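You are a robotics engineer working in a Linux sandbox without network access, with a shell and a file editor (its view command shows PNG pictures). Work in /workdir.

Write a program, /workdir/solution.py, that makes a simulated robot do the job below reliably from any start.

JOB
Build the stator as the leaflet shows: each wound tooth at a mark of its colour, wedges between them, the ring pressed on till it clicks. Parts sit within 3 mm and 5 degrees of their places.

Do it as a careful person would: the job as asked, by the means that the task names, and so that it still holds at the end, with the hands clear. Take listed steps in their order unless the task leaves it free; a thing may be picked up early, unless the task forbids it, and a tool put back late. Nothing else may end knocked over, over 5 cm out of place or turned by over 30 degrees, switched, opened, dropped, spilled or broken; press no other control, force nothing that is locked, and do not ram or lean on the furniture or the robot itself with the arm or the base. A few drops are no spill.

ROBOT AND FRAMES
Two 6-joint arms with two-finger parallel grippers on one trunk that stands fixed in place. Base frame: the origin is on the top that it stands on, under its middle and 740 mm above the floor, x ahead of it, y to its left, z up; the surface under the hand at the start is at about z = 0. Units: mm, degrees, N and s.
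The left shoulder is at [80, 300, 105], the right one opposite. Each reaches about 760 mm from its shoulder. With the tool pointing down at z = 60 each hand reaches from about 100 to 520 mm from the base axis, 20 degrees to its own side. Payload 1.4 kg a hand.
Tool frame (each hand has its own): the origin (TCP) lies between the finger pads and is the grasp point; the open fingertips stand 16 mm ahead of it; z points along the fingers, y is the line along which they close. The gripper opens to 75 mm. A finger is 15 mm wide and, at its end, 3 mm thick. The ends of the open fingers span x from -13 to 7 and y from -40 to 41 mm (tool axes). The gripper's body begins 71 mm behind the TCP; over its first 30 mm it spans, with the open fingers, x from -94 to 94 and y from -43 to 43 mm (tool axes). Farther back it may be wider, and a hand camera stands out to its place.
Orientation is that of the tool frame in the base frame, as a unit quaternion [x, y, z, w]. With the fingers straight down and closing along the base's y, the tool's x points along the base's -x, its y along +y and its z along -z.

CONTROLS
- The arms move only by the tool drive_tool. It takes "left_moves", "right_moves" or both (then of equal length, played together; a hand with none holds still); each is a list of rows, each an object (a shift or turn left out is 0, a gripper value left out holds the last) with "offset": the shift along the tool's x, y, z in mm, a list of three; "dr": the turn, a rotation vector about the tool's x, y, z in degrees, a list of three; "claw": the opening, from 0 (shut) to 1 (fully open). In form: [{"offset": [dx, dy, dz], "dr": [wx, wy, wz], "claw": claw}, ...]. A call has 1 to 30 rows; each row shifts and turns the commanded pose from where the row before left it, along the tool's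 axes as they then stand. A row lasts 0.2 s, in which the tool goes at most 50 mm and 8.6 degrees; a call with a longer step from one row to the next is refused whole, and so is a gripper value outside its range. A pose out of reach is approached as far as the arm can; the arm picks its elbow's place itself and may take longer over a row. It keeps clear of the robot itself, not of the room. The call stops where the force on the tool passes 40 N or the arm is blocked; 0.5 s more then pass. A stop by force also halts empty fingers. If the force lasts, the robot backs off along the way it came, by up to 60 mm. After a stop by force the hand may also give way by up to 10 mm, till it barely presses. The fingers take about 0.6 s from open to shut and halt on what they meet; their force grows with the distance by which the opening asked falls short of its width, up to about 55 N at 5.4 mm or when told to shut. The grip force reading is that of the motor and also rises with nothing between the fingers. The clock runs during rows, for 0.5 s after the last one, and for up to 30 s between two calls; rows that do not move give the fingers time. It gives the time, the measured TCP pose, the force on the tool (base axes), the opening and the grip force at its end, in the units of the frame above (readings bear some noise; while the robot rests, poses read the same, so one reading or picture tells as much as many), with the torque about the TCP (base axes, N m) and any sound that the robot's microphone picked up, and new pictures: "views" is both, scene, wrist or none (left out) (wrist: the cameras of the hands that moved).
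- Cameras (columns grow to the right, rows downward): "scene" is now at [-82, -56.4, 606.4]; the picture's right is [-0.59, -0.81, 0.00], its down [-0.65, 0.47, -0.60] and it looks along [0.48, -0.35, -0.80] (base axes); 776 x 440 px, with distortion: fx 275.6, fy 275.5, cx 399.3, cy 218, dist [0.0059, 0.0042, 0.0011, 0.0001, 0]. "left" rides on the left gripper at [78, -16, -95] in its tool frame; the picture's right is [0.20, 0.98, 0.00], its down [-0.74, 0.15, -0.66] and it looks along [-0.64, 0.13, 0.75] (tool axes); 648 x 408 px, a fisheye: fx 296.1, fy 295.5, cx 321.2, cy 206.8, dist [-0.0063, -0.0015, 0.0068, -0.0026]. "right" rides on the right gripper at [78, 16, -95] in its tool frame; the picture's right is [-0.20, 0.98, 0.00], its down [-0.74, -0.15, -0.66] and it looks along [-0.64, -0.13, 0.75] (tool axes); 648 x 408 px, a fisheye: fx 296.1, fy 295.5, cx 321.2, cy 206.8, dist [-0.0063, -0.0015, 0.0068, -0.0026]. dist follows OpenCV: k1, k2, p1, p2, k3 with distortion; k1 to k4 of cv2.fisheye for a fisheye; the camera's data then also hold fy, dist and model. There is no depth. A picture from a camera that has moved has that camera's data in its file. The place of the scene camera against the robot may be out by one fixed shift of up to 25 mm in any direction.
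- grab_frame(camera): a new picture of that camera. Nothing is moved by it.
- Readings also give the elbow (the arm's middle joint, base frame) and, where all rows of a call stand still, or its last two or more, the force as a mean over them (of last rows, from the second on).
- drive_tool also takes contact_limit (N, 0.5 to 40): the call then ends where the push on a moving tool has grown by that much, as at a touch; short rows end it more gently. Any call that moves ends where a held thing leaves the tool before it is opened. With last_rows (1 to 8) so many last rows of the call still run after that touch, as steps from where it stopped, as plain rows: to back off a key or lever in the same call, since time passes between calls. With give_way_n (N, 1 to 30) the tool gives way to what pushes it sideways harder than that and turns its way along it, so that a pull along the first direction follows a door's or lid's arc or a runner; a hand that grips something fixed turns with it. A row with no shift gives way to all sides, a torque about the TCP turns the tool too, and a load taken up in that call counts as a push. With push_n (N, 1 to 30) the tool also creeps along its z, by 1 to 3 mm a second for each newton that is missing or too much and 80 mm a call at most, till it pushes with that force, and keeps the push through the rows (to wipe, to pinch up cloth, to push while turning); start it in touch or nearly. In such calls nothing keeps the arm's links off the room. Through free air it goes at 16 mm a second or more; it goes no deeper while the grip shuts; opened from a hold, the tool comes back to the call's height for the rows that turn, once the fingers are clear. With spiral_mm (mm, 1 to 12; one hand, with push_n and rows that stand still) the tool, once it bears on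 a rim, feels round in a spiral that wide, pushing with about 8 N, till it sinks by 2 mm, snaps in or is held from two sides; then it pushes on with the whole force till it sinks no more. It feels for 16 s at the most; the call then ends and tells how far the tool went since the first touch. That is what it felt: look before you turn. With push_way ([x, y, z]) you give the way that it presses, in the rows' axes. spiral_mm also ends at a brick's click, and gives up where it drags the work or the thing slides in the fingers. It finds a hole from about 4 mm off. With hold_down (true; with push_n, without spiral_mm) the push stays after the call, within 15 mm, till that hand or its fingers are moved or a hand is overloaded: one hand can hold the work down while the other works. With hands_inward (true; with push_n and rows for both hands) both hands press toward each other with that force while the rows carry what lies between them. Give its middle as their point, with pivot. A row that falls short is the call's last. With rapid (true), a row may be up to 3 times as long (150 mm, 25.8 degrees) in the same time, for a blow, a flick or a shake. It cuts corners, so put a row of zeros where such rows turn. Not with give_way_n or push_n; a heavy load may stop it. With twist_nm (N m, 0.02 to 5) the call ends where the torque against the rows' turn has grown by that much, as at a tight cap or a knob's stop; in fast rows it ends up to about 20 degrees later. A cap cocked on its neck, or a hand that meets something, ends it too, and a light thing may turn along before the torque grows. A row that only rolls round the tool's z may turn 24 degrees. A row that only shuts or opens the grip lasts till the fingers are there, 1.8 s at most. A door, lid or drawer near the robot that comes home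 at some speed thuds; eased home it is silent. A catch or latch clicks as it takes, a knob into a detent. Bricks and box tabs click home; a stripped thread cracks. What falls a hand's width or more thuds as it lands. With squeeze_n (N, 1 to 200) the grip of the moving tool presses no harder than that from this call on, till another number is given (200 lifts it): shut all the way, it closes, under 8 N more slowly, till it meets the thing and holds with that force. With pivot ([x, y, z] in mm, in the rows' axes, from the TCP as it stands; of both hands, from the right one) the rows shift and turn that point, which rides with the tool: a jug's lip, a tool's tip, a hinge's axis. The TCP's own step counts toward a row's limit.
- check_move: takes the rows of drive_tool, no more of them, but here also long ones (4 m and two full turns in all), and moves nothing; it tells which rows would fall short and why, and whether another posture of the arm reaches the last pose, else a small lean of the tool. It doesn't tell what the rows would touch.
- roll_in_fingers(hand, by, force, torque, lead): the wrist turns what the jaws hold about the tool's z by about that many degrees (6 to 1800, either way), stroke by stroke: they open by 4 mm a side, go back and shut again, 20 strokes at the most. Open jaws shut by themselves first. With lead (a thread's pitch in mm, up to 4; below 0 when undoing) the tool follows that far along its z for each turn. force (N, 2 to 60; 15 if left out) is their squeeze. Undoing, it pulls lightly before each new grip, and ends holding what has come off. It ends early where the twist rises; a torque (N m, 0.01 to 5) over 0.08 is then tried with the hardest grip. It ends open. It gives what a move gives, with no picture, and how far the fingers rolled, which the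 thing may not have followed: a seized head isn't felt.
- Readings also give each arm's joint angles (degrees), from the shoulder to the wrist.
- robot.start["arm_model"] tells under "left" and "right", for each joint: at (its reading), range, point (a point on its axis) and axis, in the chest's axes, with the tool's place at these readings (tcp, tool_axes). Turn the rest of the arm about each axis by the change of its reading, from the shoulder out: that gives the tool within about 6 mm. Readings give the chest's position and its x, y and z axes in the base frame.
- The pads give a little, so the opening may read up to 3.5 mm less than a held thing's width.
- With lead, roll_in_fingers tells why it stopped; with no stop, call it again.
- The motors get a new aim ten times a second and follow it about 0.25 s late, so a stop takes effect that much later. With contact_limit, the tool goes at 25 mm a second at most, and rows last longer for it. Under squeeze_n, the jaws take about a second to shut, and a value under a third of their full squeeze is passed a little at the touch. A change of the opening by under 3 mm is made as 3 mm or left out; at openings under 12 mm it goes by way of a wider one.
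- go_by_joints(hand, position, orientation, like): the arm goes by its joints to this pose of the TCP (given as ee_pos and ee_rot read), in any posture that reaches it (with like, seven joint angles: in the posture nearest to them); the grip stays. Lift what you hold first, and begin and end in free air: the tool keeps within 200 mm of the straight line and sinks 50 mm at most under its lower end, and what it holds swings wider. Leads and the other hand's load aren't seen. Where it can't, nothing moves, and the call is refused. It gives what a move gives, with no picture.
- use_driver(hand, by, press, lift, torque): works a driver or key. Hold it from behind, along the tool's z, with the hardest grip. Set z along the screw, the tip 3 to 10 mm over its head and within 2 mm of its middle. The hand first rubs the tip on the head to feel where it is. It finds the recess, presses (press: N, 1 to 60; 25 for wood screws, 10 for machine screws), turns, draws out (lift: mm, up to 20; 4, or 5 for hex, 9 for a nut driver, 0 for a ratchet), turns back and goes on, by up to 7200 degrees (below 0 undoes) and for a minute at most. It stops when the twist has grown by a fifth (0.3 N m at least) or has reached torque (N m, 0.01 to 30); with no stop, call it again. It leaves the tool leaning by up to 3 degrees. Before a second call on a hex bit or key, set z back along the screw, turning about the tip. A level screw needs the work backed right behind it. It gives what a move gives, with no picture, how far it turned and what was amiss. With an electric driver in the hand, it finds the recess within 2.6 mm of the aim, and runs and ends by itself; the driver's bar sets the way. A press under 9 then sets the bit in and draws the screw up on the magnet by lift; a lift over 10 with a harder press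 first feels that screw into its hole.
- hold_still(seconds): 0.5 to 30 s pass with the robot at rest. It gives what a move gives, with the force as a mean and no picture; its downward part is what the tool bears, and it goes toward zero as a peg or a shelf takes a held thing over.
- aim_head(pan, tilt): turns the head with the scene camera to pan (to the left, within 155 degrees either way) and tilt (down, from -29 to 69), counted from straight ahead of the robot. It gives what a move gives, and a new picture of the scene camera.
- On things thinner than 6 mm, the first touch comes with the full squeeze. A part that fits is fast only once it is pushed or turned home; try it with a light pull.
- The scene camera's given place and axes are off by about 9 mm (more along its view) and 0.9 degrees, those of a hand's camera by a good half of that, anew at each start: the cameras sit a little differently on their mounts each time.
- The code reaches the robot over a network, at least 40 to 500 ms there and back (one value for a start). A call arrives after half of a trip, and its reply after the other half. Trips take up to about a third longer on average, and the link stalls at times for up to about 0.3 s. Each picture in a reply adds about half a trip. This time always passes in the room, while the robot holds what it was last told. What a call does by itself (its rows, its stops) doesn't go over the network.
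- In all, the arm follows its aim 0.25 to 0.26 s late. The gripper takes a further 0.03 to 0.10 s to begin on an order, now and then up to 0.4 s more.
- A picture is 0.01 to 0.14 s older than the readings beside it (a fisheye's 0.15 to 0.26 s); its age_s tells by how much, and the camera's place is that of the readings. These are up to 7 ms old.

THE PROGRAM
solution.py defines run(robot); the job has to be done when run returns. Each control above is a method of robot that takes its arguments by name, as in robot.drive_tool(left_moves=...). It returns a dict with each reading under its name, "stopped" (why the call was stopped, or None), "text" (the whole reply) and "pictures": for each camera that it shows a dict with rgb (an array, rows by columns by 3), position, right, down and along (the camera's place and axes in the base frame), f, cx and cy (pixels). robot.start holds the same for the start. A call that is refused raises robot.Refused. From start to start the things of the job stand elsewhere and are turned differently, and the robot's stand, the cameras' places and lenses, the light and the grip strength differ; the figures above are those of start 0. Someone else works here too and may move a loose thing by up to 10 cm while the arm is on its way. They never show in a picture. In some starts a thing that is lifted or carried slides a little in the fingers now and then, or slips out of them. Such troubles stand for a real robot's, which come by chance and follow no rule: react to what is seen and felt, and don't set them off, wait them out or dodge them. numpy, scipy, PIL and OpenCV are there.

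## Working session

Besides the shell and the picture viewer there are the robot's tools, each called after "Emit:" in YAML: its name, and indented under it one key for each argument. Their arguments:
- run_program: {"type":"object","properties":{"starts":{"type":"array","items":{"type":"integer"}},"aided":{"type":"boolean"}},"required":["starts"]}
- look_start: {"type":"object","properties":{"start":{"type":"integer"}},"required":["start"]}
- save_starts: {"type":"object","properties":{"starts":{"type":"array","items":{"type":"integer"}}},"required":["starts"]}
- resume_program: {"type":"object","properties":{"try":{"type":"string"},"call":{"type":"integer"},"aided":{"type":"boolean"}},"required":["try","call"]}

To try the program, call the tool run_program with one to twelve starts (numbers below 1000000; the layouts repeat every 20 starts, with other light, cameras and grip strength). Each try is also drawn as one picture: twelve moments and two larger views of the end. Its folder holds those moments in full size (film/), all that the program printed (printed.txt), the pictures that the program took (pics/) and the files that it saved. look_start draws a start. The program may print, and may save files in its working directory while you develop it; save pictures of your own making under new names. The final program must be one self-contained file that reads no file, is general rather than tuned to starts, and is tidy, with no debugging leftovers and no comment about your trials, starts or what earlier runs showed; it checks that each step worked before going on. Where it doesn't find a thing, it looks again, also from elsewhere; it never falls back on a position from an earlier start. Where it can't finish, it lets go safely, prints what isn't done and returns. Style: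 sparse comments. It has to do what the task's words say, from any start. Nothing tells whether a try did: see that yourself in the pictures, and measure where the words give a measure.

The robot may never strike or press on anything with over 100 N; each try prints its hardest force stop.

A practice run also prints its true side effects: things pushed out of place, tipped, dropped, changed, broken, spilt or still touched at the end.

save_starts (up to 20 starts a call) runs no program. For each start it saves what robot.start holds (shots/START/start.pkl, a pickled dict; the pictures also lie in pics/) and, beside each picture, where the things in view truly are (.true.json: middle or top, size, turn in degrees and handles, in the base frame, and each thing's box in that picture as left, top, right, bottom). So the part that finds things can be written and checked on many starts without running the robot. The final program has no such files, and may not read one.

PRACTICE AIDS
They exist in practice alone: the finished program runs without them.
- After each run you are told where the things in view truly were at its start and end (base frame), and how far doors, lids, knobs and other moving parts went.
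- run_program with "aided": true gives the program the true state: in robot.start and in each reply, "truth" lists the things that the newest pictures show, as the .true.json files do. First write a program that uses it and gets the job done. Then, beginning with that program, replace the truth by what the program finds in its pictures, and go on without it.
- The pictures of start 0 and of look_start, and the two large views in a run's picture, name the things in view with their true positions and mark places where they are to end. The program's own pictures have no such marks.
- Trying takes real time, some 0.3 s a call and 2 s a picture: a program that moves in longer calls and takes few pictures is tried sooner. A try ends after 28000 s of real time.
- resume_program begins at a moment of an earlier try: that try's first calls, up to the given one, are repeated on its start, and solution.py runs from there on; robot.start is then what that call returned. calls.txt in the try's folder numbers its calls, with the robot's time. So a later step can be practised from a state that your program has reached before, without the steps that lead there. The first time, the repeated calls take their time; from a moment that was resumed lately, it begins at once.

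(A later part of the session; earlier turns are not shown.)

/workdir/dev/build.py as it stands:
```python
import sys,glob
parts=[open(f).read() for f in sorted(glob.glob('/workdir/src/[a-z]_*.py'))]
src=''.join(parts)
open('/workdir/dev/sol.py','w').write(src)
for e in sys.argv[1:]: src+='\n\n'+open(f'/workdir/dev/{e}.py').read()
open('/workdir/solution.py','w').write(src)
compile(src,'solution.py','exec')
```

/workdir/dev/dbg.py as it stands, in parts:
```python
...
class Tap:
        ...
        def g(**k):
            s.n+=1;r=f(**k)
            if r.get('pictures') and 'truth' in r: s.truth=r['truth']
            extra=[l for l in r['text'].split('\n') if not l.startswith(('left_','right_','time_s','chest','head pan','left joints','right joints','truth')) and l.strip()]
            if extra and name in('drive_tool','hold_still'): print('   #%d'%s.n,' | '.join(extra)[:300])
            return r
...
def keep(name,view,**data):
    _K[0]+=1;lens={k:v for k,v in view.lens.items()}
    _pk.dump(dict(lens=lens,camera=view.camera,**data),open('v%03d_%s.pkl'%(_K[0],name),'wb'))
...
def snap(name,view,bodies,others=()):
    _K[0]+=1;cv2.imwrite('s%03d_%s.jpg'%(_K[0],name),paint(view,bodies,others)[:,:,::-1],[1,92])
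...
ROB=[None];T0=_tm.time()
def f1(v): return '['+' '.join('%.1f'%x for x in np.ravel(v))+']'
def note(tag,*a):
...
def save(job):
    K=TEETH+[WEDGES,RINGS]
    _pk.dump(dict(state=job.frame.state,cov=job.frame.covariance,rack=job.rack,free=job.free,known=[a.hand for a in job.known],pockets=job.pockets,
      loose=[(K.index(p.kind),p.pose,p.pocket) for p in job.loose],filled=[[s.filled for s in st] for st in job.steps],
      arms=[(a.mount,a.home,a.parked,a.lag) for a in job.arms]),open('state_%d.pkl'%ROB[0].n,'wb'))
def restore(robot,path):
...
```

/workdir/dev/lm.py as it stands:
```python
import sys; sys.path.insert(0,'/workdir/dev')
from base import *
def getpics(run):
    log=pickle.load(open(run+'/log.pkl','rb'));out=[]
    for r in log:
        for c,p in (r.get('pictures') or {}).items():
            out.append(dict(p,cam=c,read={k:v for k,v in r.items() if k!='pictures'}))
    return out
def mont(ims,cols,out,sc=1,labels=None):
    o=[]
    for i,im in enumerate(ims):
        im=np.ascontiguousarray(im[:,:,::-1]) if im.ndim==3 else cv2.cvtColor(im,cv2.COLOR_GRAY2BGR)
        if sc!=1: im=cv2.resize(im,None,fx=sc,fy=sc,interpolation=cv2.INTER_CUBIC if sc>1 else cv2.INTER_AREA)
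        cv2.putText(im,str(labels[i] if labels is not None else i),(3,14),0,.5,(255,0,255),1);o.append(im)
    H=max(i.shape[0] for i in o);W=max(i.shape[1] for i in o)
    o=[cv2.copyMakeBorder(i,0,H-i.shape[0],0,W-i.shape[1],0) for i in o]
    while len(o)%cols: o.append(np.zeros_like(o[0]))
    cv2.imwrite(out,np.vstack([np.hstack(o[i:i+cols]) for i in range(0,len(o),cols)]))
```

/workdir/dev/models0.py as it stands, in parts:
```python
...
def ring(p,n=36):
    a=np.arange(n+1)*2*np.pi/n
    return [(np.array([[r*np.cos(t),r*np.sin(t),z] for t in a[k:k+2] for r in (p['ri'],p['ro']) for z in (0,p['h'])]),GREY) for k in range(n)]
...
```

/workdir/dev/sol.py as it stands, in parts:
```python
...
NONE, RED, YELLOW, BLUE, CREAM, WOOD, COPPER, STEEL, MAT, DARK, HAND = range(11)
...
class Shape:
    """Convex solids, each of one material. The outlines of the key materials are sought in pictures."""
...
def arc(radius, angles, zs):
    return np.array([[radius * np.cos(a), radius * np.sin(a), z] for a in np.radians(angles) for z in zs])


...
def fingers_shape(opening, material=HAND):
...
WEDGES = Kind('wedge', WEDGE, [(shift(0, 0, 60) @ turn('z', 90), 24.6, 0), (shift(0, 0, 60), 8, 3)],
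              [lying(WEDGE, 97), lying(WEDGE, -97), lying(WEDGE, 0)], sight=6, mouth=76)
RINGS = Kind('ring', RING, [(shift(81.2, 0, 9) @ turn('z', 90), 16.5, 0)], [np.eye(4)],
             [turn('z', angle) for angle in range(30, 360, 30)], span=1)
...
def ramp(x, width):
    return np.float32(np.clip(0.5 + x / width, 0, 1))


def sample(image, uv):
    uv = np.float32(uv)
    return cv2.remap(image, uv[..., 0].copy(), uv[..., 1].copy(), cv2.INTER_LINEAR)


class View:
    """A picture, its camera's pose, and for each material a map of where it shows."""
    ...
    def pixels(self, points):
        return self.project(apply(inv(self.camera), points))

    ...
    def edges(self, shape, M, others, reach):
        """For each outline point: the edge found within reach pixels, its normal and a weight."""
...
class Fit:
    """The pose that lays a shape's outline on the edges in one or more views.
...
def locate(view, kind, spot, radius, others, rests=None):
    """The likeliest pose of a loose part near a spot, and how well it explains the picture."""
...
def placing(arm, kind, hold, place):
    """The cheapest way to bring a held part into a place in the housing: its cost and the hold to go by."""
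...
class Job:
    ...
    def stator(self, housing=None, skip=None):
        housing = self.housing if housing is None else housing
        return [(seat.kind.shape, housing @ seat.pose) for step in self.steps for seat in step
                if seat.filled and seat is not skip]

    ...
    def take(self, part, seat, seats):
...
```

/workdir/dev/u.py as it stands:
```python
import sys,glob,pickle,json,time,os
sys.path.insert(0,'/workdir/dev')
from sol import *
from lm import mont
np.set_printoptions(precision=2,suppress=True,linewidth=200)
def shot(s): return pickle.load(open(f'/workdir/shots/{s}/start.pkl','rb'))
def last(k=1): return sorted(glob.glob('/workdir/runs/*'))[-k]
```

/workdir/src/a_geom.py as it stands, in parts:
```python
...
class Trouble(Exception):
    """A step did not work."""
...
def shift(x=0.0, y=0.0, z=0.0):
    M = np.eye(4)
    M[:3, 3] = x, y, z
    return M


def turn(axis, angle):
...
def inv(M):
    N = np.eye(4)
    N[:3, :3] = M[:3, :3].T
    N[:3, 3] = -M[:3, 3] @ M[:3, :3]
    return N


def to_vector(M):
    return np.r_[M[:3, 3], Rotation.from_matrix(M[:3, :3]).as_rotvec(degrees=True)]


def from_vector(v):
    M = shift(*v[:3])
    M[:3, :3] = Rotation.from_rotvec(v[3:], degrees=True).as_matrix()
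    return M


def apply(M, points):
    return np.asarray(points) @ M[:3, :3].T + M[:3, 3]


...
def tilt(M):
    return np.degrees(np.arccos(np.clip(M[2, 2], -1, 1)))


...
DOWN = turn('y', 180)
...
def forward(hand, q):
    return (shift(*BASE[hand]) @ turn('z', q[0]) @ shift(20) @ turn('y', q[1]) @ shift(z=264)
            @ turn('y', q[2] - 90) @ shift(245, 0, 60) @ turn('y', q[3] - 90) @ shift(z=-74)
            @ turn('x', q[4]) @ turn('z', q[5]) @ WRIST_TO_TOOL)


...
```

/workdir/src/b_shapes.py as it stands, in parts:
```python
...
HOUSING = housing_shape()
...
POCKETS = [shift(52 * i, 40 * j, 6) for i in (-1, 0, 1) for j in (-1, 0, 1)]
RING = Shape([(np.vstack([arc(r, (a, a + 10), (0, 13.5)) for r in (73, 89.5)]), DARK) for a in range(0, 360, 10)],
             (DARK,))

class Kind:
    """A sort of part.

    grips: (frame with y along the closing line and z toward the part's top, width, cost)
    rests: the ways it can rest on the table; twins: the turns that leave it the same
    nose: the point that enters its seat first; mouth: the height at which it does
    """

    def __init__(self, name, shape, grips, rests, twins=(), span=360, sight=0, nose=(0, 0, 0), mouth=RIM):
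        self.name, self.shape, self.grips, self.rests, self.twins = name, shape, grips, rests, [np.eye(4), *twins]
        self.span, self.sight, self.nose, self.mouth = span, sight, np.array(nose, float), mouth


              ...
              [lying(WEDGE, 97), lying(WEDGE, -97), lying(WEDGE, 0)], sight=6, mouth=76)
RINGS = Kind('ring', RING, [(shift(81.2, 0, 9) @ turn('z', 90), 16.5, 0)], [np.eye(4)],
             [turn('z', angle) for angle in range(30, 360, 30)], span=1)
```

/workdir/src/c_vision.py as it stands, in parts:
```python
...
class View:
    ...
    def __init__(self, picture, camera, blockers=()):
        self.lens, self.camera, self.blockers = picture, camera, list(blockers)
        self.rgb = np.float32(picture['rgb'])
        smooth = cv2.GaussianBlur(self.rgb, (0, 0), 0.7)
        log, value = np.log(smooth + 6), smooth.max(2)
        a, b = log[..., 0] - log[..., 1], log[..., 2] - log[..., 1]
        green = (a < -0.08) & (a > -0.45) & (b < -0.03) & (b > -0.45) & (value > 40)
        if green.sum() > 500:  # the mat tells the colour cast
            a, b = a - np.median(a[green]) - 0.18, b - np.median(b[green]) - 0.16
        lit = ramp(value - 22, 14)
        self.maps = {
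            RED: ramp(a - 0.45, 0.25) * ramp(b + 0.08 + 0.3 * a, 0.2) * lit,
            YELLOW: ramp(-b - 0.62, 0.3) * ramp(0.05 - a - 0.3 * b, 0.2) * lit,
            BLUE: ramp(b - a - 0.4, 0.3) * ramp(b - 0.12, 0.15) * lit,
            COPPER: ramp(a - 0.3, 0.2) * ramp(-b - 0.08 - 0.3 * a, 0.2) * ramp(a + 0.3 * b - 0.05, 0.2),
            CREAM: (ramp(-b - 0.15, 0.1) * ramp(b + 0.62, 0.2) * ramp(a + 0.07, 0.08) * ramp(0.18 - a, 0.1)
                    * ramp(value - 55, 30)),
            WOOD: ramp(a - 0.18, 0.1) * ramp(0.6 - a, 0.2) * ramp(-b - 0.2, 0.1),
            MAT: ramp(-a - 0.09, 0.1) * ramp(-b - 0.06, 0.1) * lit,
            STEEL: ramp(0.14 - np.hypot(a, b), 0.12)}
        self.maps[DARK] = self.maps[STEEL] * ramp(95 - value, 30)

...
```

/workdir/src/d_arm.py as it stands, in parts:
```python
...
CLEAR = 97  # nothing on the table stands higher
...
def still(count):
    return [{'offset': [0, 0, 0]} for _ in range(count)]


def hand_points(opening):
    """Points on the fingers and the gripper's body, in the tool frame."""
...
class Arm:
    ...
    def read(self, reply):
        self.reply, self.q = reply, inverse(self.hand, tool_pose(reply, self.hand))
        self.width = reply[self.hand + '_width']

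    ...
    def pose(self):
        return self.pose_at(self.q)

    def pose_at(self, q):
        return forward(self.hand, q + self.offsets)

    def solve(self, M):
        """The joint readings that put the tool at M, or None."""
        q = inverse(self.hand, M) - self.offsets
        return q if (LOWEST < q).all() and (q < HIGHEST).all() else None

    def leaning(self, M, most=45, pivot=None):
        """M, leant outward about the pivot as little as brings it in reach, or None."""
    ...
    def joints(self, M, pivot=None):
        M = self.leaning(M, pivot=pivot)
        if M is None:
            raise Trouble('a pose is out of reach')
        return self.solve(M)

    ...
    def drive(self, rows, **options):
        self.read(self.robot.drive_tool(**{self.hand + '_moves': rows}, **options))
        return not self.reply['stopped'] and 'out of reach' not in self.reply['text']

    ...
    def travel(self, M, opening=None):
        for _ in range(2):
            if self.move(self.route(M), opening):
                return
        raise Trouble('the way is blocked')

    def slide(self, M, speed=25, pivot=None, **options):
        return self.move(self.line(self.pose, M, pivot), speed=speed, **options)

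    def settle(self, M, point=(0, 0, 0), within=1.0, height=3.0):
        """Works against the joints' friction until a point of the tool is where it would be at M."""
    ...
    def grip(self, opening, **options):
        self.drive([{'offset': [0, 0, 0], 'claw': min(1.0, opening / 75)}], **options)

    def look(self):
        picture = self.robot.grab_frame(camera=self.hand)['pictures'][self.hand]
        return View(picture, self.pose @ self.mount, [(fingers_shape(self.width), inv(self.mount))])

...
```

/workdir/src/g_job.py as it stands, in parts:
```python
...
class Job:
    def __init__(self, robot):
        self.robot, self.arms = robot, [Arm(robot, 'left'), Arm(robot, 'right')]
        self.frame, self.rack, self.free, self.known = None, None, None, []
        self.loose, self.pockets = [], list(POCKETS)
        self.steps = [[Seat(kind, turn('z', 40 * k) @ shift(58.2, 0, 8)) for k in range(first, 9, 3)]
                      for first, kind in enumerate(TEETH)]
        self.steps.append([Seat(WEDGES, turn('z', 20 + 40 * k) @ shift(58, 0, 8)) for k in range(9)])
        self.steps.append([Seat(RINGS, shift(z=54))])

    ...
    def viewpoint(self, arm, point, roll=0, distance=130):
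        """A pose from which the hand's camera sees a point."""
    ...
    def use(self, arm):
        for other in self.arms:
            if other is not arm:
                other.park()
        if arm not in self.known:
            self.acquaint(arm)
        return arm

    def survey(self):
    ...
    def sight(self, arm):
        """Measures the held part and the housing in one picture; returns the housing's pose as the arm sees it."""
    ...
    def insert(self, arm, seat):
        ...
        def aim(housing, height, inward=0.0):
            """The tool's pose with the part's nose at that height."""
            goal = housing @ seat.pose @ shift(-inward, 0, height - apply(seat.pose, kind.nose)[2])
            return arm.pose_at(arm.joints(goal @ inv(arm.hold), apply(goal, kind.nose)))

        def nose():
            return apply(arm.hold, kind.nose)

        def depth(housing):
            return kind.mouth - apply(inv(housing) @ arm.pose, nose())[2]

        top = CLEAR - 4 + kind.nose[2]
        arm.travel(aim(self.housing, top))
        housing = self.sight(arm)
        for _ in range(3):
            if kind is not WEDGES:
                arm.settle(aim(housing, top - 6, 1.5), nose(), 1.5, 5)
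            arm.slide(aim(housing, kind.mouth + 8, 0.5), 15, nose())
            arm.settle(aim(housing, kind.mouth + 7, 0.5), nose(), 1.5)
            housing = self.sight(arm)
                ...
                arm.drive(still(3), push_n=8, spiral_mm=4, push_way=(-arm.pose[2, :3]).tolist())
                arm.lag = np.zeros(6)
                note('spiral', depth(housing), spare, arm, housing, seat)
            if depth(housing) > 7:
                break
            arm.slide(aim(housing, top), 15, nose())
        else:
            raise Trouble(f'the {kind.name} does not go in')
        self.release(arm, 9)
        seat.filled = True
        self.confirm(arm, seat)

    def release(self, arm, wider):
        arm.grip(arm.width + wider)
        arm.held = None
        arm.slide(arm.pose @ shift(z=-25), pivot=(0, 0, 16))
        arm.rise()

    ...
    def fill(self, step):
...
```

View /workdir/dev/a.png

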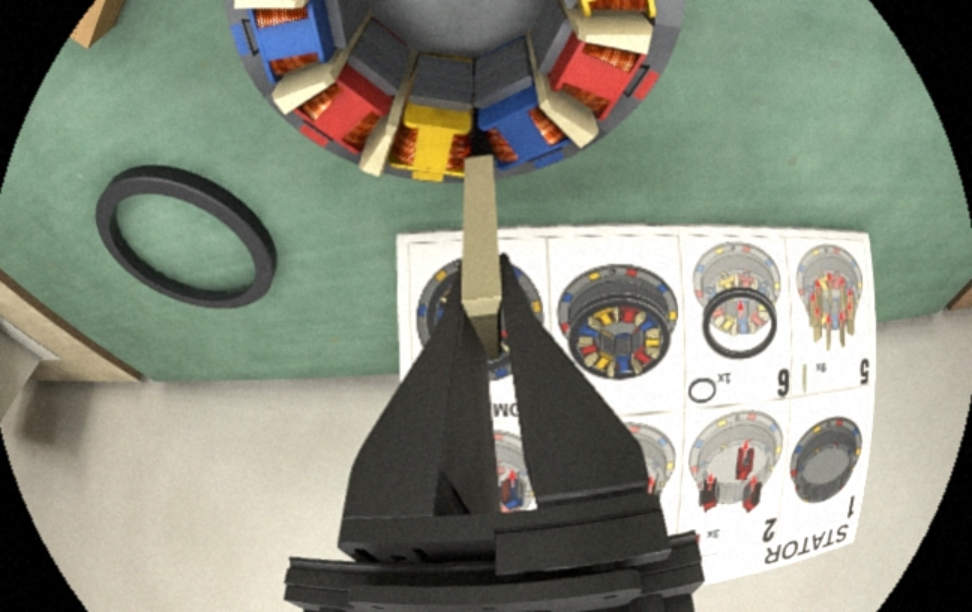

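```bash
cd /workdir; export OMP_NUM_THREADS=1; python - <<'E'
p='src/g_job.py';s=open(p).read()
a=s.index("        top = CLEAR - 4");b=s.index("        self.release(arm, 9)")
s=s[:a]+'''        top, out = CLEAR - 4 + kind.nose[2], -16 if kind is WEDGES else 0.5
        arm.travel(aim(self.housing, top, out))
        housing = self.sight(arm)
        for _ in range(3):
            if kind is not WEDGES:
                arm.settle(aim(housing, top - 6, 1.5), nose(), 1.5, 5)
            arm.slide(aim(housing, kind.mouth + 8, out), 15, nose())
            arm.settle(aim(housing, kind.mouth + 7, out), nose(), 1.5)
            housing = self.sight(arm)
            spare = apply(inv(arm.hold), hand_points(arm.width))[:, 2].min() - kind.nose[2]
            if kind is WEDGES:
                arm.settle(aim(housing, kind.mouth + 7, out), nose(), 1.2, 4)
                arm.slide(aim(housing, 66.5, out), 8, nose())
                note('down', depth(housing), spare, arm, housing, seat)
                arm.settle(aim(housing, 66.5, out), nose(), 3, 1.5)
                arm.slide(aim(housing, 66.5, 1), 6, nose())
                note('down', depth(housing), spare, arm, housing, seat)
                arm.slide(aim(housing, 54, 0), 6, nose())
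                note('down', depth(housing), spare, arm, housing, seat)
                if depth(housing) > 17:
                    arm.slide(aim(housing, kind.mouth + 2 - spare), 10, nose())
                    note('down', depth(housing), spare, arm, housing, seat)
                    break
            else:
                arm.settle(aim(housing, kind.mouth + 7), nose(), 0.8, 4)
                arm.slide(aim(housing, max(kind.mouth + 2 - spare, apply(seat.pose, kind.nose)[2])), 6, nose())
                note('down', depth(housing), spare, arm, housing, seat)
                if depth(housing) < 7:
                    arm.drive(still(3), push_n=8, spiral_mm=4, push_way=(-arm.pose[2, :3]).tolist())
                    arm.lag = np.zeros(6)
                    note('spiral', depth(housing), spare, arm, housing, seat)
                if depth(housing) > 7:
                    break
            arm.slide(aim(housing, top), 15, nose())
        else:
            raise Trouble(f'the {kind.name} does not go in')
'''+s[b:]
s=s.replace("turn('z', 20 + 40 * k) @ shift(58, 0, 8)","turn('z', 20 + 40 * k) @ shift(57.2, 0, 8)")
open(p,'w').write(s)
E
cat > dev/t.py <<'E'
from u import *
from scipy.optimize import least_squares
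R='/workdir/runs/017_start16/'
d=pickle.load(open(R+'v096_sight.pkl','rb'));v=View(d['lens'],d['camera'])
for px in [(397,235),(868,234)]:
    r=least_squares(lambda x:v.pixels(np.r_[x,2])-np.array(px)/1.5,[550,0]);print(r.x)
E
python dev/t.py
cat > dev/x_ring.py <<'E'
def run(robot):
    ROB[0]=Tap(robot);job=restore(ROB[0],open('/workdir/dev/RES').read().strip())
    job.survey();note('survey',job)
    job.fill(job.steps[3])
    arm=job.use(job.arms[1]);ring=[p for p in job.loose if p.kind is RINGS][0]
    arm.grip(75)
    for k,(roll,dist) in enumerate(((0,100),(70,100),(-70,100),(0,160))):
        arm.travel(job.viewpoint(arm,ring.middle,roll,dist));v=arm.look();keep('ring',v,ring=ring.pose,q=arm.q)
    for k,roll in enumerate((-60,0,60)):
        arm.travel(job.viewpoint(arm,apply(job.housing,(0,0,70)),roll,80));v=arm.look();keep('stator',v,housing=job.housing,q=arm.q)
    save(job)
E
echo /workdir/runs/017_start16/state_251.pkl > dev/RES; python dev/build.py dbg x_ring
```

```text
[ 551.63 -135.26]
[588.97 293.1 ]
```

Emit:
resume_program:
  try: "017_start16"
  call: 460
  aided: true

```text
start 16: the program ran to its end; ended at 720 s after 43 calls; force stops 0; side effects: none; picture: runs/018_start16/film.png
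truly, at the start (base frame, mm): red wound tooth middle [284.0, 59.0, 34.0], turned 25.0 degrees; yellow wound tooth middle [160.0, 271.0, 34.0], turned -31.0 degrees; blue wound tooth middle [494.0, 158.0, 34.0], turned 5.0 degrees; red wound tooth middle [155.0, 114.0, 34.0], turned 37.0 degrees; yellow wound tooth middle [294.0, 274.0, 34.0], turned -7.0 degrees; blue wound tooth middle [476.0, 298.0, 34.0], turned -14.0 degrees; red wound tooth middle [265.0, 177.0, 34.0], turned -175.0 degrees; yellow wound tooth middle [462.0, 225.0, 34.0], turned -15.0 degrees; blue wound tooth middle [385.0, 138.0, 34.0], turned 12.0 degrees; cream spacer wedge middle [160.0, -189.0, 45.0], turned -61.0 degrees; cream spacer wedge middle [186.0, -234.0, 45.0], turned -61.0 degrees; cream spacer wedge middle [211.0, -280.0, 45.0], turned -61.0 degrees; cream spacer wedge middle [195.0, -169.0, 45.0], turned -61.0 degrees; cream spacer wedge middle [221.0, -215.0, 45.0], turned -61.0 degrees; cream spacer wedge middle [246.0, -260.0, 45.0], turned -61.0 degrees; cream spacer wedge middle [230.0, -150.0, 45.0], turned -61.0 degrees
truly, at the end (base frame, mm): red wound tooth middle [384.0, -110.0, 42.0], turned -60.0 degrees; yellow wound tooth middle [310.0, -98.0, 42.0], turned -140.0 degrees; blue wound tooth middle [344.0, -118.0, 42.0], turned -100.0 degrees; red wound tooth middle [385.0, -9.0, 42.0], turned 60.0 degrees; yellow wound tooth middle [344.0, -2.0, 42.0], turned 100.0 degrees; blue wound tooth middle [310.0, -22.0, 42.0], turned 143.0 degrees; red wound tooth middle [296.0, -60.0, 42.0], turned -179.0 degrees; yellow wound tooth middle [410.0, -81.0, 42.0], turned -19.0 degrees; blue wound tooth middle [410.0, -40.0, 42.0], turned 20.0 degrees; cream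 spacer wedge middle [302.0, -40.0, 47.0], turned 160.0 degrees; cream spacer wedge middle [398.0, -97.0, 47.0], turned -39.0 degrees; cream spacer wedge middle [364.0, -115.0, 47.0], turned -81.0 degrees; cream spacer wedge middle [364.0, -6.0, 47.0], turned 81.0 degrees; cream spacer wedge middle [301.0, -79.0, 47.0], turned -159.0 degrees; cream spacer wedge middle [325.0, -111.0, 47.0], turned -120.0 degrees; cream spacer wedge middle [325.0, -8.0, 47.0], turned 120.0 degrees
#4 s0 250s survey rin[501.6 -329.4] rack [230.1 -206.3] state [1.5 0.6 -0.2 0.6 1.0 0.2 0.6 0.1 -0.7 -2.7 1.9 2.2 365.6 -52.0 61.6]
#4 s0 250s plan wedge [290.3 -233.4] right w25 cost 2.0 roll 9 tilt 10 -> seat -60
#6 s2 253s rack 0.94 [234.7 -209.6 -0.7 -0.2 0.2 -59.7] wedge 0.77/36 0.68/29
#6 s2 253s plan wedge [295.8 -234.3] right w25 cost 2.0 roll 12 tilt 10 -> seat -60
#9 s2 254s grip w 23.6 off [0.9 -0.1 1.3]
#12 s4 258s sight 0.87 0.79 dhold [-0.2 2.9 1.0 3.5 0.0 0.1] dH [2.8 1.1 1.1]
#19 s6 263s sight 0.81 0.89 dhold [0.2 -0.3 0.7 1.1 -0.6 -0.3] dH [1.5 -0.6 0.5]
#22 s6 266s down depth 10.4 of 49.6 nose [14.3 0.9] rot [3.8 -4.9 -0.1] F [0.4 -0.1 -0.2]
#23 s6 267s down depth 11.5 of 49.6 nose [2.9 2.5] rot [3.4 -4.5 0.1] F [3.1 2.9 1.2]
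#24 s6 268s down depth 17.6 of 49.6 nose [-0.1 1.3] rot [2.5 -3.4 0.1] F [-3.7 -2.5 -2.0]
#25 s6 269s down depth 39.8 of 49.6 nose [2.5 -0.7] rot [0.6 -1.5 0.0] F [-4.5 -2.0 0.2]
#28 s8 272s confirm 0.82 0.58 0.76 0.28 0.30 at [0.9 -1.2 2.7 1.2 0.5 -0.6] TRUE z 47.0 dyaw -41 tilt 0
```

```bash
cd /workdir; export OMP_NUM_THREADS=1; cat > dev/t.py <<'E'
from u import *
R='/workdir/runs/018_start16/'
N=sorted(glob.glob(R+'v*_ring.pkl'))+sorted(glob.glob(R+'v*_stator.pkl'))[:2]
ims=[(255*(pickle.load(open(n,'rb'))['lens']['rgb']/255.)**.7).astype(np.uint8) for n in N]
mont(ims,2,'/workdir/dev/a.png')
E
python dev/t.py
```

```text
(no output)
```

View /workdir/dev/a.png

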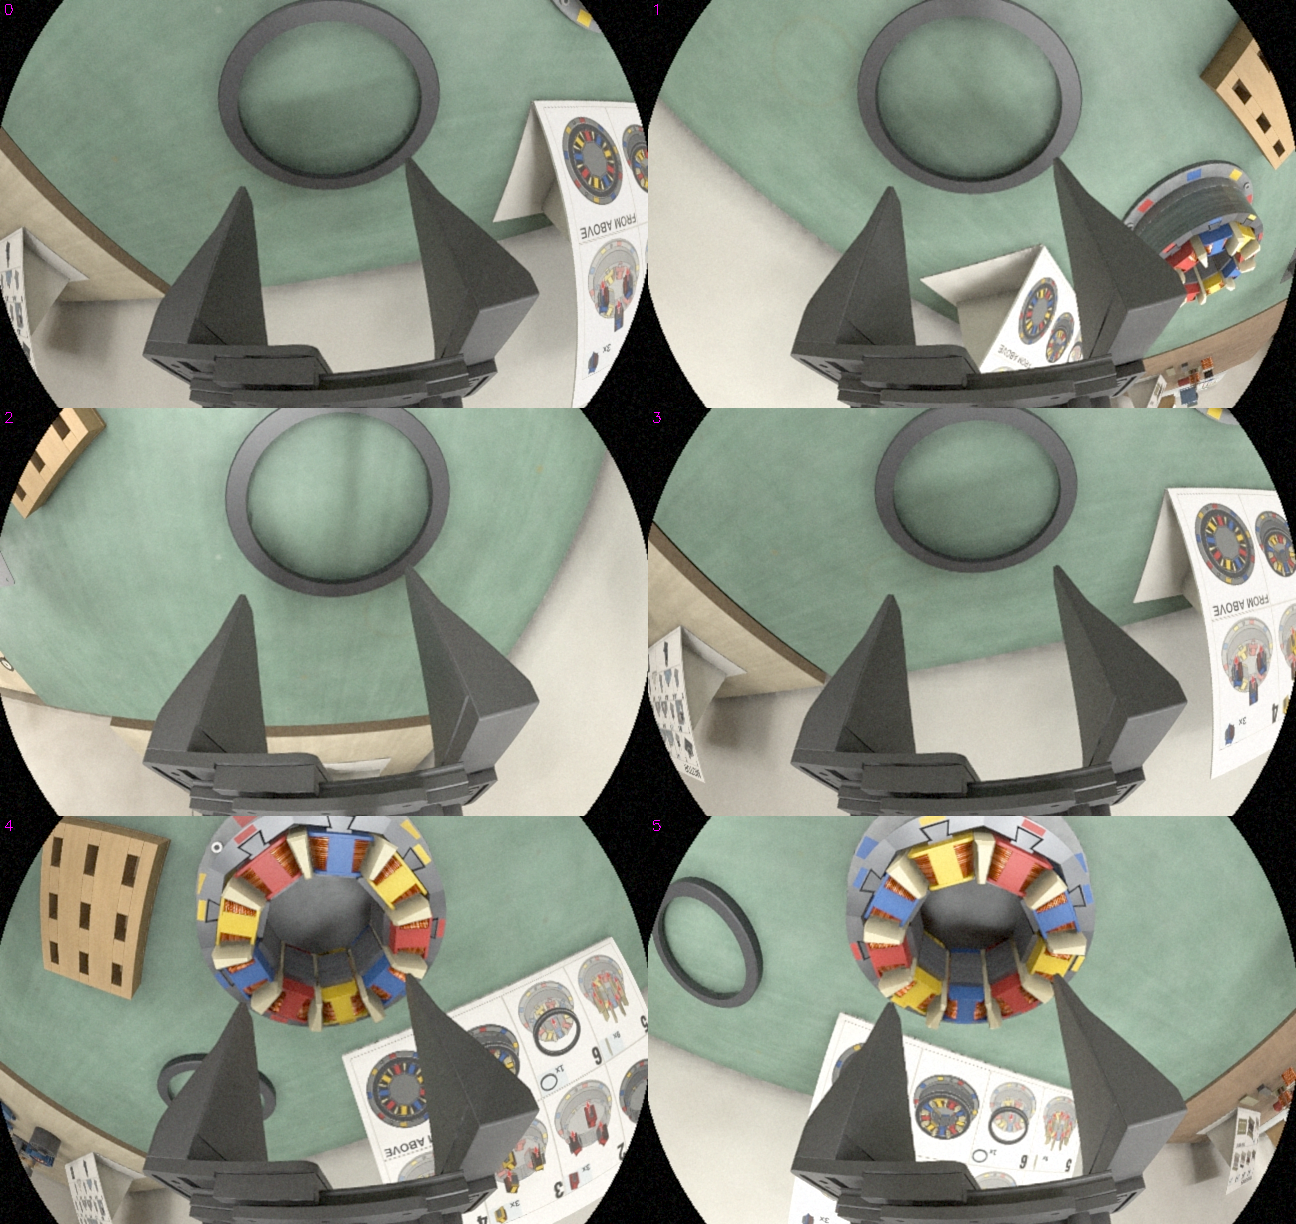

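```bash
cd /workdir; export OMP_NUM_THREADS=1; cat > dev/t.py <<'E'
from u import *
from scipy.optimize import least_squares
R='/workdir/runs/018_start16/'
D=[pickle.load(open(n,'rb')) for n in sorted(glob.glob(R+'v*_ring.pkl'))+sorted(glob.glob(R+'v*_stator.pkl'))]
V=[View(d['lens'],d['camera']) for d in D]
im=(255*(V[5].rgb/255)**.6).astype(np.uint8)[50:200,0:130];im2=(255*(V[0].rgb/255)**.6).astype(np.uint8)[50:200,210:340];im3=(255*(V[4].rgb/255)**.6).astype(np.uint8)[200:350,150:280]
cv2.imwrite('/workdir/dev/a.png',cv2.resize(np.hstack([im,im2,im3]),None,fx=3.5,fy=3.5,interpolation=cv2.INTER_CUBIC)[:,:,::-1])
for ri,ro,h in((73,89.5,13.5),):
  S=Shape([(np.vstack([arc(r,(a,a+10),(0,h)) for r in (ri,ro)]),DARK) for a in range(0,360,10)],(DARK,))
  for v in V[:4]:
    v.blockers=[]
    w,M=locate(v,RINGS,D[0]['ring'][:3,3],30,[]);f=Fit([(v,S)],M,(10,10,30,3,3,1));print(w,f.score,to_vector(f.pose),v.camera[:3,3])
E
python dev/t.py
```

```text
0.491319292778276 0.6862548 [ 512.04 -327.8    -0.16   -0.28    0.13    1.01] [ 393.54 -307.65  216.75]
0.25913840916178654 0.6038139 [ 511.29 -323.15   -0.42   -0.43   -0.05   -1.2 ] [ 435.92 -393.43  220.48]
0.1838055040824318 0.5458002 [ 509.65 -329.12   -0.75   -0.06    0.29   -0.63] [ 469.71 -247.52  224.43]
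0.44823053189230233 0.6848011 [ 511.75 -325.5     0.11   -0.28    0.27   -1.33] [ 379.85 -306.    238.28]
```

View /workdir/dev/a.png

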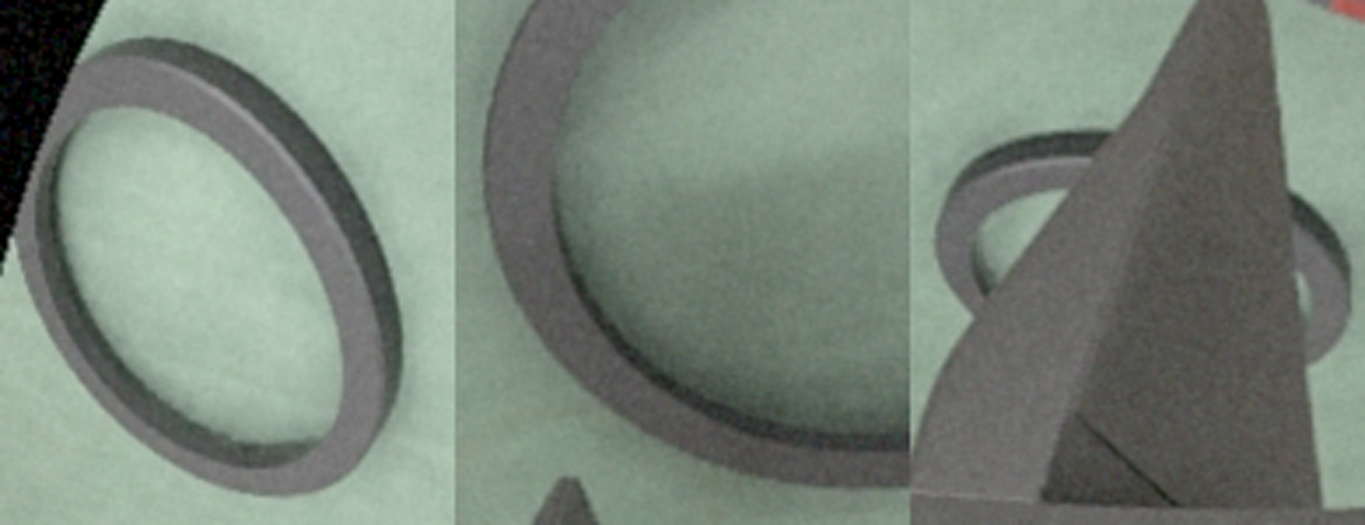

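```bash
cd /workdir; export OMP_NUM_THREADS=1; cat > dev/t.py <<'E'
from u import *
from scipy.optimize import least_squares
R='/workdir/runs/018_start16/'
D=[pickle.load(open(n,'rb')) for n in sorted(glob.glob(R+'v*_ring.pkl'))+sorted(glob.glob(R+'v*_stator.pkl'))]
V=[View(d['lens'],d['camera'],[(fingers_shape(75),inv(d['camera'])@forward('right',d['q']+np.array([0.6,0.1,-0.7,-2.7,1.9,2.2])))]) for d in D]
for v in V: v.maps[DARK]=v.maps[STEEL]*ramp(150-v.rgb.max(2),40)
def mk(ri,ro,h,t,rs=86.2):
    return Shape([(np.vstack([arc(r,(a,a+6),(h-t,h)) for r in (ri,ro)]),DARK) for a in range(0,360,6)]+[(np.vstack([arc(r,(a,a+6),(0,h-t)) for r in (rs,ro)]),DARK) for a in range(0,360,6)],(DARK,))
x=np.array([73,89.5,13.5,6.]);use=[0,1,2,3,5]
P={k:shift(511,-326,0) for k in use}
for it in range(3):
    S=mk(*x);E={}
    for k in use:
        f=Fit([(V[k],S)],P[k],(10,10,1.5,1,1,.1));P[k]=f.pose;E[k]=V[k].edges(S,P[k],(),2);print(k,round(f.score,2),to_vector(f.pose),end=' | ')
    def res(y):
        o=[]
        for j,k in enumerate(use):
            p,uv,n,w=E[k];r=np.hypot(p[:,0],p[:,1]);q=p.copy()
            q[:,:2]*=((r+np.where(r<80,y[0],np.where(r>88,y[1],0)))/r)[:,None]
            q[:,2]+=np.where(p[:,2]>x[2]-1,y[2],np.where(p[:,2]>1,y[2]-y[3],0))
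            M=P[k]@from_vector(np.r_[y[4+5*j:9+5*j],0])
            o+=[((V[k].pixels(apply(M,q))-uv)*n).sum(1)*w,[M[2,3]/1.0*2,tilt(M)]]
        return np.concatenate(o)
    r=least_squares(res,np.zeros(4+5*len(use)),loss='cauchy',f_scale=.5);x=x+r.x[:4];print('\n',x)
for k in (0,1,2,5):
    v=V[k];c=lambda M,r,z:np.percentile(sample(v.rgb,v.pixels(apply(M,arc(r,range(0,360,5),[z])))[None])[0].max(1),[10,50,90])
    print(k,'ring top',c(P[k],81,13.5),'mat',c(P[k],50,0))
for k in (4,5,6):
    v=V[k];H=D[k]['housing'];print('rim',c(H,80,62.4))
E
python dev/t.py
```

```text
0 0.9 [ 512.22 -327.83   -0.29   -0.32    0.16   -0.  ] | 1 0.85 [ 511.36 -323.09   -0.58   -0.47   -0.17   -0.  ] | 2 0.9 [ 509.72 -329.27   -1.02   -0.21    0.22   -0.  ] | 3 0.91 [ 511.97 -325.57   -0.08   -0.24    0.2    -0.  ] | 5 0.86 [ 514.92 -320.54    0.39   -0.      0.22    0.  ] | 
 [72.95 88.85 14.58  5.99]
0 0.87 [ 511.53 -327.68    0.11   -0.29    0.5    -0.  ] | 1 0.86 [ 510.91 -323.43   -0.18   -0.65    0.09   -0.  ] | 2 0.89 [ 509.41 -328.93   -0.65    0.22    0.24   -0.  ] | 3 0.89 [ 511.24 -325.41    0.43   -0.27    0.58   -0.01] | 5 0.86 [ 514.23 -319.81    0.38    0.      0.27    0.  ] | 
 [72.97 88.91 14.52  5.87]
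0 0.87 [ 511.59 -327.69    0.04   -0.29    0.51   -0.  ] | 1 0.86 [ 510.94 -323.39   -0.26   -0.66    0.1    -0.  ] | 2 0.89 [ 509.43 -328.97   -0.73    0.24    0.24   -0.  ] | 3 0.89 [ 511.29 -325.42    0.35   -0.26    0.6    -0.01] | 5 0.86 [ 514.28 -319.88    0.37    0.      0.28    0.  ] | 
 [72.97 88.91 14.51  5.86]
0 ring top [40.5  55.66 79.91] mat [ 75.24 103.07 122.75]
1 ring top [ 56.43  70.53 114.9 ] mat [ 94.66 109.86 141.57]
2 ring top [ 43.55  69.66 124.05] mat [107.88 142.16 166.73]
5 ring top [58.78 73.01 77.31] mat [147.91 156.76 164.56]
rim [ 50.82 114.99 188.31]
rim [ 79.12 144.57 212.42]
rim [  0.   114.59 202.47]
```

```bash
cd /workdir; export OMP_NUM_THREADS=1
python - <<'E'
p='src/b_shapes.py';s=open(p).read()
a=s.index("RING = Shape(");b=s.index("class Kind")
s=s[:a]+'''RING = Shape([(np.vstack([arc(r, (a, a + 9), zs) for r in radii]), DARK)
              for radii, zs in (((73, 89), (8.3, 14.3)), ((86, 89), (0, 8.3))) for a in range(0, 360, 9)], (DARK,))


'''+s[b:]
s=s.replace("[(shift(81.2, 0, 9) @ turn('z', 90), 16.5, 0)]","[(shift(81, 0, 9.5) @ turn('z', 90), 16, 0)]").replace("range(30, 360, 30)], span=1","range(40, 360, 40)], span=1")
open(p,'w').write(s)
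p='src/c_vision.py';s=open(p).read()
s=s.replace("ramp(95 - value, 30)","ramp(125 - value, 50)")
open(p,'w').write(s)
E
cat > dev/x_ring.py <<'E'
def run(robot):
    ROB[0]=Tap(robot);job=restore(ROB[0],open('/workdir/dev/RES').read().strip())
    ring=[p for p in job.loose if p.kind is RINGS][0];seat=job.steps[4][0]
    arm,goal=job.take(ring,seat,[seat])
    print(ROB[0].hold_still(seconds=.5)[arm.hand+'_ft_force'])
    arm.hold=placing(arm,RINGS,arm.hold,job.housing@seat.pose)[1]
    def aim(H,z): return arm.pose_at(arm.joints(H@shift(z=z)@inv(arm.hold),apply(H,(0,0,z))))
    def where(tag,H):
        e=inv(H)@arm.pose@arm.hold;print(tag,f1(to_vector(e)),f1(arm.reply[arm.hand+'_ft_force']))
    nose=lambda:arm.hold[:3,3]
    arm.travel(aim(job.housing,100));H=job.sight(arm)
    arm.settle(aim(H,95),nose(),1,4);H=job.sight(arm);arm.settle(aim(H,93),nose(),1,4);where('a',H)
    arm.slide(aim(H,72),6,nose());where('b',H);H=job.sight(arm);arm.settle(aim(H,70),nose(),.8,3);where('c',H)
    arm.slide(aim(H,57),4,nose());where('d',H);H=job.sight(arm);where('d',H)
    job.release(arm,6)
    arm.travel(job.viewpoint(arm,apply(H,(0,0,70)),0,90),75);v=arm.look();keep('laid',v,housing=H)
    f=Fit([(v,HOUSING)],H,(5,5,5,.7,.7,.7),job.stator()+[(RING,H@shift(z=58))]);g=Fit([(v,RING)],f.pose@shift(z=58),(4,4,6,3,3,.1),job.stator()+[(HOUSING,f.pose)])
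    print(f.score,g.score,to_vector(inv(f.pose)@g.pose));snap('laid',v,[(RING,g.pose),(HOUSING,f.pose)],job.stator())
    save(job)
E
echo /workdir/runs/018_start16/state_43.pkl > dev/RES; python dev/build.py dbg x_ring
```

```text
(no output)
```

Emit:
resume_program:
  try: "018_start16"
  call: 503
  aided: true

```text
start 16: the program ran to its end; ended at 758 s after 32 calls; force stops 0; side effects: none; picture: runs/019_start16/film.png
truly, at the start (base frame, mm): red wound tooth middle [284.0, 59.0, 34.0], turned 25.0 degrees; yellow wound tooth middle [160.0, 271.0, 34.0], turned -31.0 degrees; blue wound tooth middle [494.0, 158.0, 34.0], turned 5.0 degrees; red wound tooth middle [155.0, 114.0, 34.0], turned 37.0 degrees; yellow wound tooth middle [294.0, 274.0, 34.0], turned -7.0 degrees; blue wound tooth middle [476.0, 298.0, 34.0], turned -14.0 degrees; red wound tooth middle [265.0, 177.0, 34.0], turned -175.0 degrees; yellow wound tooth middle [462.0, 225.0, 34.0], turned -15.0 degrees; blue wound tooth middle [385.0, 138.0, 34.0], turned 12.0 degrees; cream spacer wedge middle [160.0, -189.0, 45.0], turned -61.0 degrees; cream spacer wedge middle [186.0, -234.0, 45.0], turned -61.0 degrees; cream spacer wedge middle [211.0, -280.0, 45.0], turned -61.0 degrees; cream spacer wedge middle [195.0, -169.0, 45.0], turned -61.0 degrees; cream spacer wedge middle [221.0, -215.0, 45.0], turned -61.0 degrees; cream spacer wedge middle [246.0, -260.0, 45.0], turned -61.0 degrees; cream spacer wedge middle [230.0, -150.0, 45.0], turned -61.0 degrees
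truly, at the end (base frame, mm): red wound tooth middle [384.0, -110.0, 42.0], turned -60.0 degrees; yellow wound tooth middle [310.0, -98.0, 42.0], turned -140.0 degrees; blue wound tooth middle [344.0, -118.0, 42.0], turned -100.0 degrees; red wound tooth middle [385.0, -9.0, 42.0], turned 60.0 degrees; yellow wound tooth middle [344.0, -2.0, 42.0], turned 100.0 degrees; blue wound tooth middle [310.0, -22.0, 42.0], turned 142.0 degrees; red wound tooth middle [297.0, -60.0, 42.0], turned 180.0 degrees; yellow wound tooth middle [410.0, -81.0, 42.0], turned -19.0 degrees; blue wound tooth middle [410.0, -40.0, 42.0], turned 20.0 degrees; cream spacer wedge middle [302.0, -40.0, 47.0], turned 162.0 degrees; cream spacer wedge middle [398.0, -97.0, 47.0], turned -39.0 degrees; cream spacer wedge middle [364.0, -115.0, 47.0], turned -81.0 degrees; cream spacer wedge middle [364.0, -6.0, 47.0], turned 81.0 degrees; cream spacer wedge middle [301.0, -80.0, 47.0], turned -160.0 degrees; cream spacer wedge middle [325.0, -111.0, 47.0], turned -120.0 degrees; cream spacer wedge middle [325.0, -8.0, 47.0], turned 120.0 degrees
#2 s0 31s plan ring [501.6 -329.4] right w16 cost 0.0 roll -17 tilt 1 -> seat 0
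#4 s1 33s inspect 0.65 [513.5 -327.7 0.3] yaw -0 tilt 0 moved 12
#4 s1 33s plan ring [513.6 -327.6] right w16 cost 0.0 roll 19 tilt 0 -> seat 0
#6 s2 35s inspect 0.66 [512.5 -323.3 -0.1] yaw 0 tilt 0 moved 5
#6 s2 35s plan ring [512.5 -323.3] right w16 cost 0.0 roll 19 tilt 0 -> seat 0
#10 s2 38s grip w 15.2 off [-0.7 2.1 0.3]
[-0.2, 0.3, -2.3]
#14 s4 43s sight 0.62 0.86 dhold [2.0 0.8 1.1 -1.0 -0.9 -0.5] dH [2.6 0.9 1.0]
#18 s6 47s sight 0.63 0.81 dhold [0.0 -0.0 0.1 0.0 -0.0 0.1] dH [2.0 1.4 1.0]
a [0.6 0.8 91.5 0.0 -0.0 -0.1] [2.7 1.6 -0.2]
b [0.6 -1.2 71.6 0.2 -0.2 0.1] [0.2 1.6 0.3]
#22 s8 52s sight 0.61 0.93 dhold [0.0 0.0 0.0 -0.1 0.0 1.2] dH [2.5 1.4 -0.3]
c [-0.5 0.6 70.9 0.0 0.2 -0.2] [-1.7 -3.2 -3.0]
d [0.1 0.4 58.7 0.3 -0.2 -0.2] [-1.1 0.2 2.7]
#27 s10 59s sight 0.67 0.97 dhold [0.1 -0.0 0.2 -0.0 -0.2 -0.7] dH [2.8 2.1 -0.1]
d [0.2 -0.5 58.6 0.5 -0.2 -0.8] [-1.1 0.2 2.7]
0.75083965 0.8336917 [-0.  -0.3 57.5  0.3  0.3  0. ]
```

```bash
cd /workdir; export OMP_NUM_THREADS=1; cat > dev/t.py <<'E'
from u import *
R='/workdir/runs/019_start16/'
N=sorted(glob.glob(R+'s*.jpg'));print(N)
a=cv2.imread(N[-2]);b=cv2.imread(N[-1])
cv2.imwrite('/workdir/dev/a.png',np.vstack([a[:560],b[:480]]))
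E
python dev/t.py
```

```text
['/workdir/runs/019_start16/s001_inspect.jpg', '/workdir/runs/019_start16/s002_inspect.jpg', '/workdir/runs/019_start16/s003_sight.jpg', '/workdir/runs/019_start16/s005_sight.jpg', '/workdir/runs/019_start16/s007_sight.jpg', '/workdir/runs/019_start16/s009_sight.jpg', '/workdir/runs/019_start16/s012_laid.jpg']
```

View /workdir/dev/a.png

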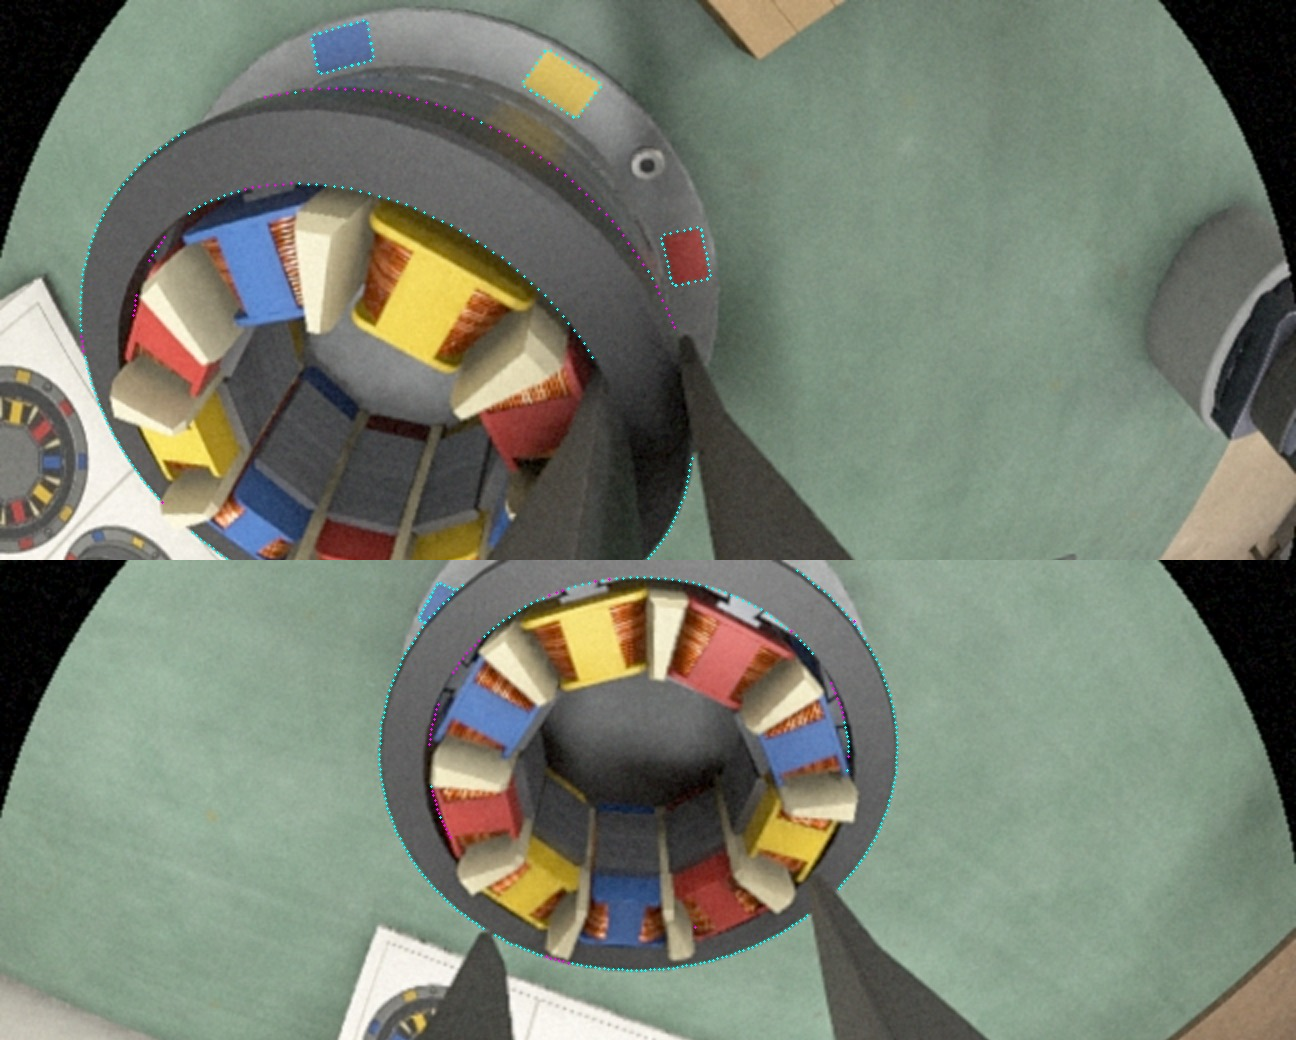

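```bash
cd /workdir; export OMP_NUM_THREADS=1; cat > dev/x_ring.py <<'E'
def run(robot):
    ROB[0]=Tap(robot);job=restore(ROB[0],open('/workdir/dev/RES').read().strip())
    arm=job.arms[1];H=job.housing
    def look(z=58):
        v=arm.look();keep('laid',v,housing=H)
        f=Fit([(v,HOUSING)],H,(5,5,5,.7,.7,.7),job.stator()+[(RING,H@shift(z=z))]);g=Fit([(v,RING)],f.pose@shift(z=z),(4,4,6,3,3,.1),job.stator()+[(HOUSING,f.pose)])
        print('%.2f %.2f'%(f.score,g.score),f1(to_vector(inv(f.pose)@g.pose)));snap('laid',v,[(RING,g.pose),(HOUSING,f.pose)],job.stator());return f.pose
    arm.grip(0)
    for ang in (160,-40,40,-120):
        def aim(H,z):
            Ms=[H@turn('z',ang)@shift(81,0,z)@turn('z',a)@DOWN@shift(2.5,0,-16) for a in (90,-90,0,45,-45)]
            Ms=[arm.leaning(M,30,apply(M,(0,0,16))) for M in Ms];return [M for M in Ms if M is not None and abs(arm.solve(M)[5])<100][0]
        arm.travel(aim(H,100));H=look();arm.slide(aim(H,78),10);arm.settle(aim(H,77),(0,0,16),1.5,3);arm.slide(aim(H,68),5)
        for F in (8,16,24,30):
            arm.drive(still(4),push_n=F,push_way=(-arm.pose[2,:3]).tolist());arm.lag=np.zeros(6)
            print(ang,F,f1(apply(inv(H@turn('z',ang))@arm.pose,(-2.5,0,16))),f1(arm.reply['right_ft_force']),[k for k in arm.reply if not k.startswith(('left','right'))],arm.reply.get('sound'))
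        arm.drive([{'offset':(25*arm.pose[2,:3]).tolist()}]*4);print(f1(arm.pose[:3,3]));look(56)
        arm.drive([{'offset':[0,0,0]}],push_n=1,spiral_mm=1) if 0 else 0
        break
    save(job)
E
echo /workdir/runs/019_start16/state_32.pkl > dev/RES; python dev/build.py dbg x_ring
```

```text
(no output)
```

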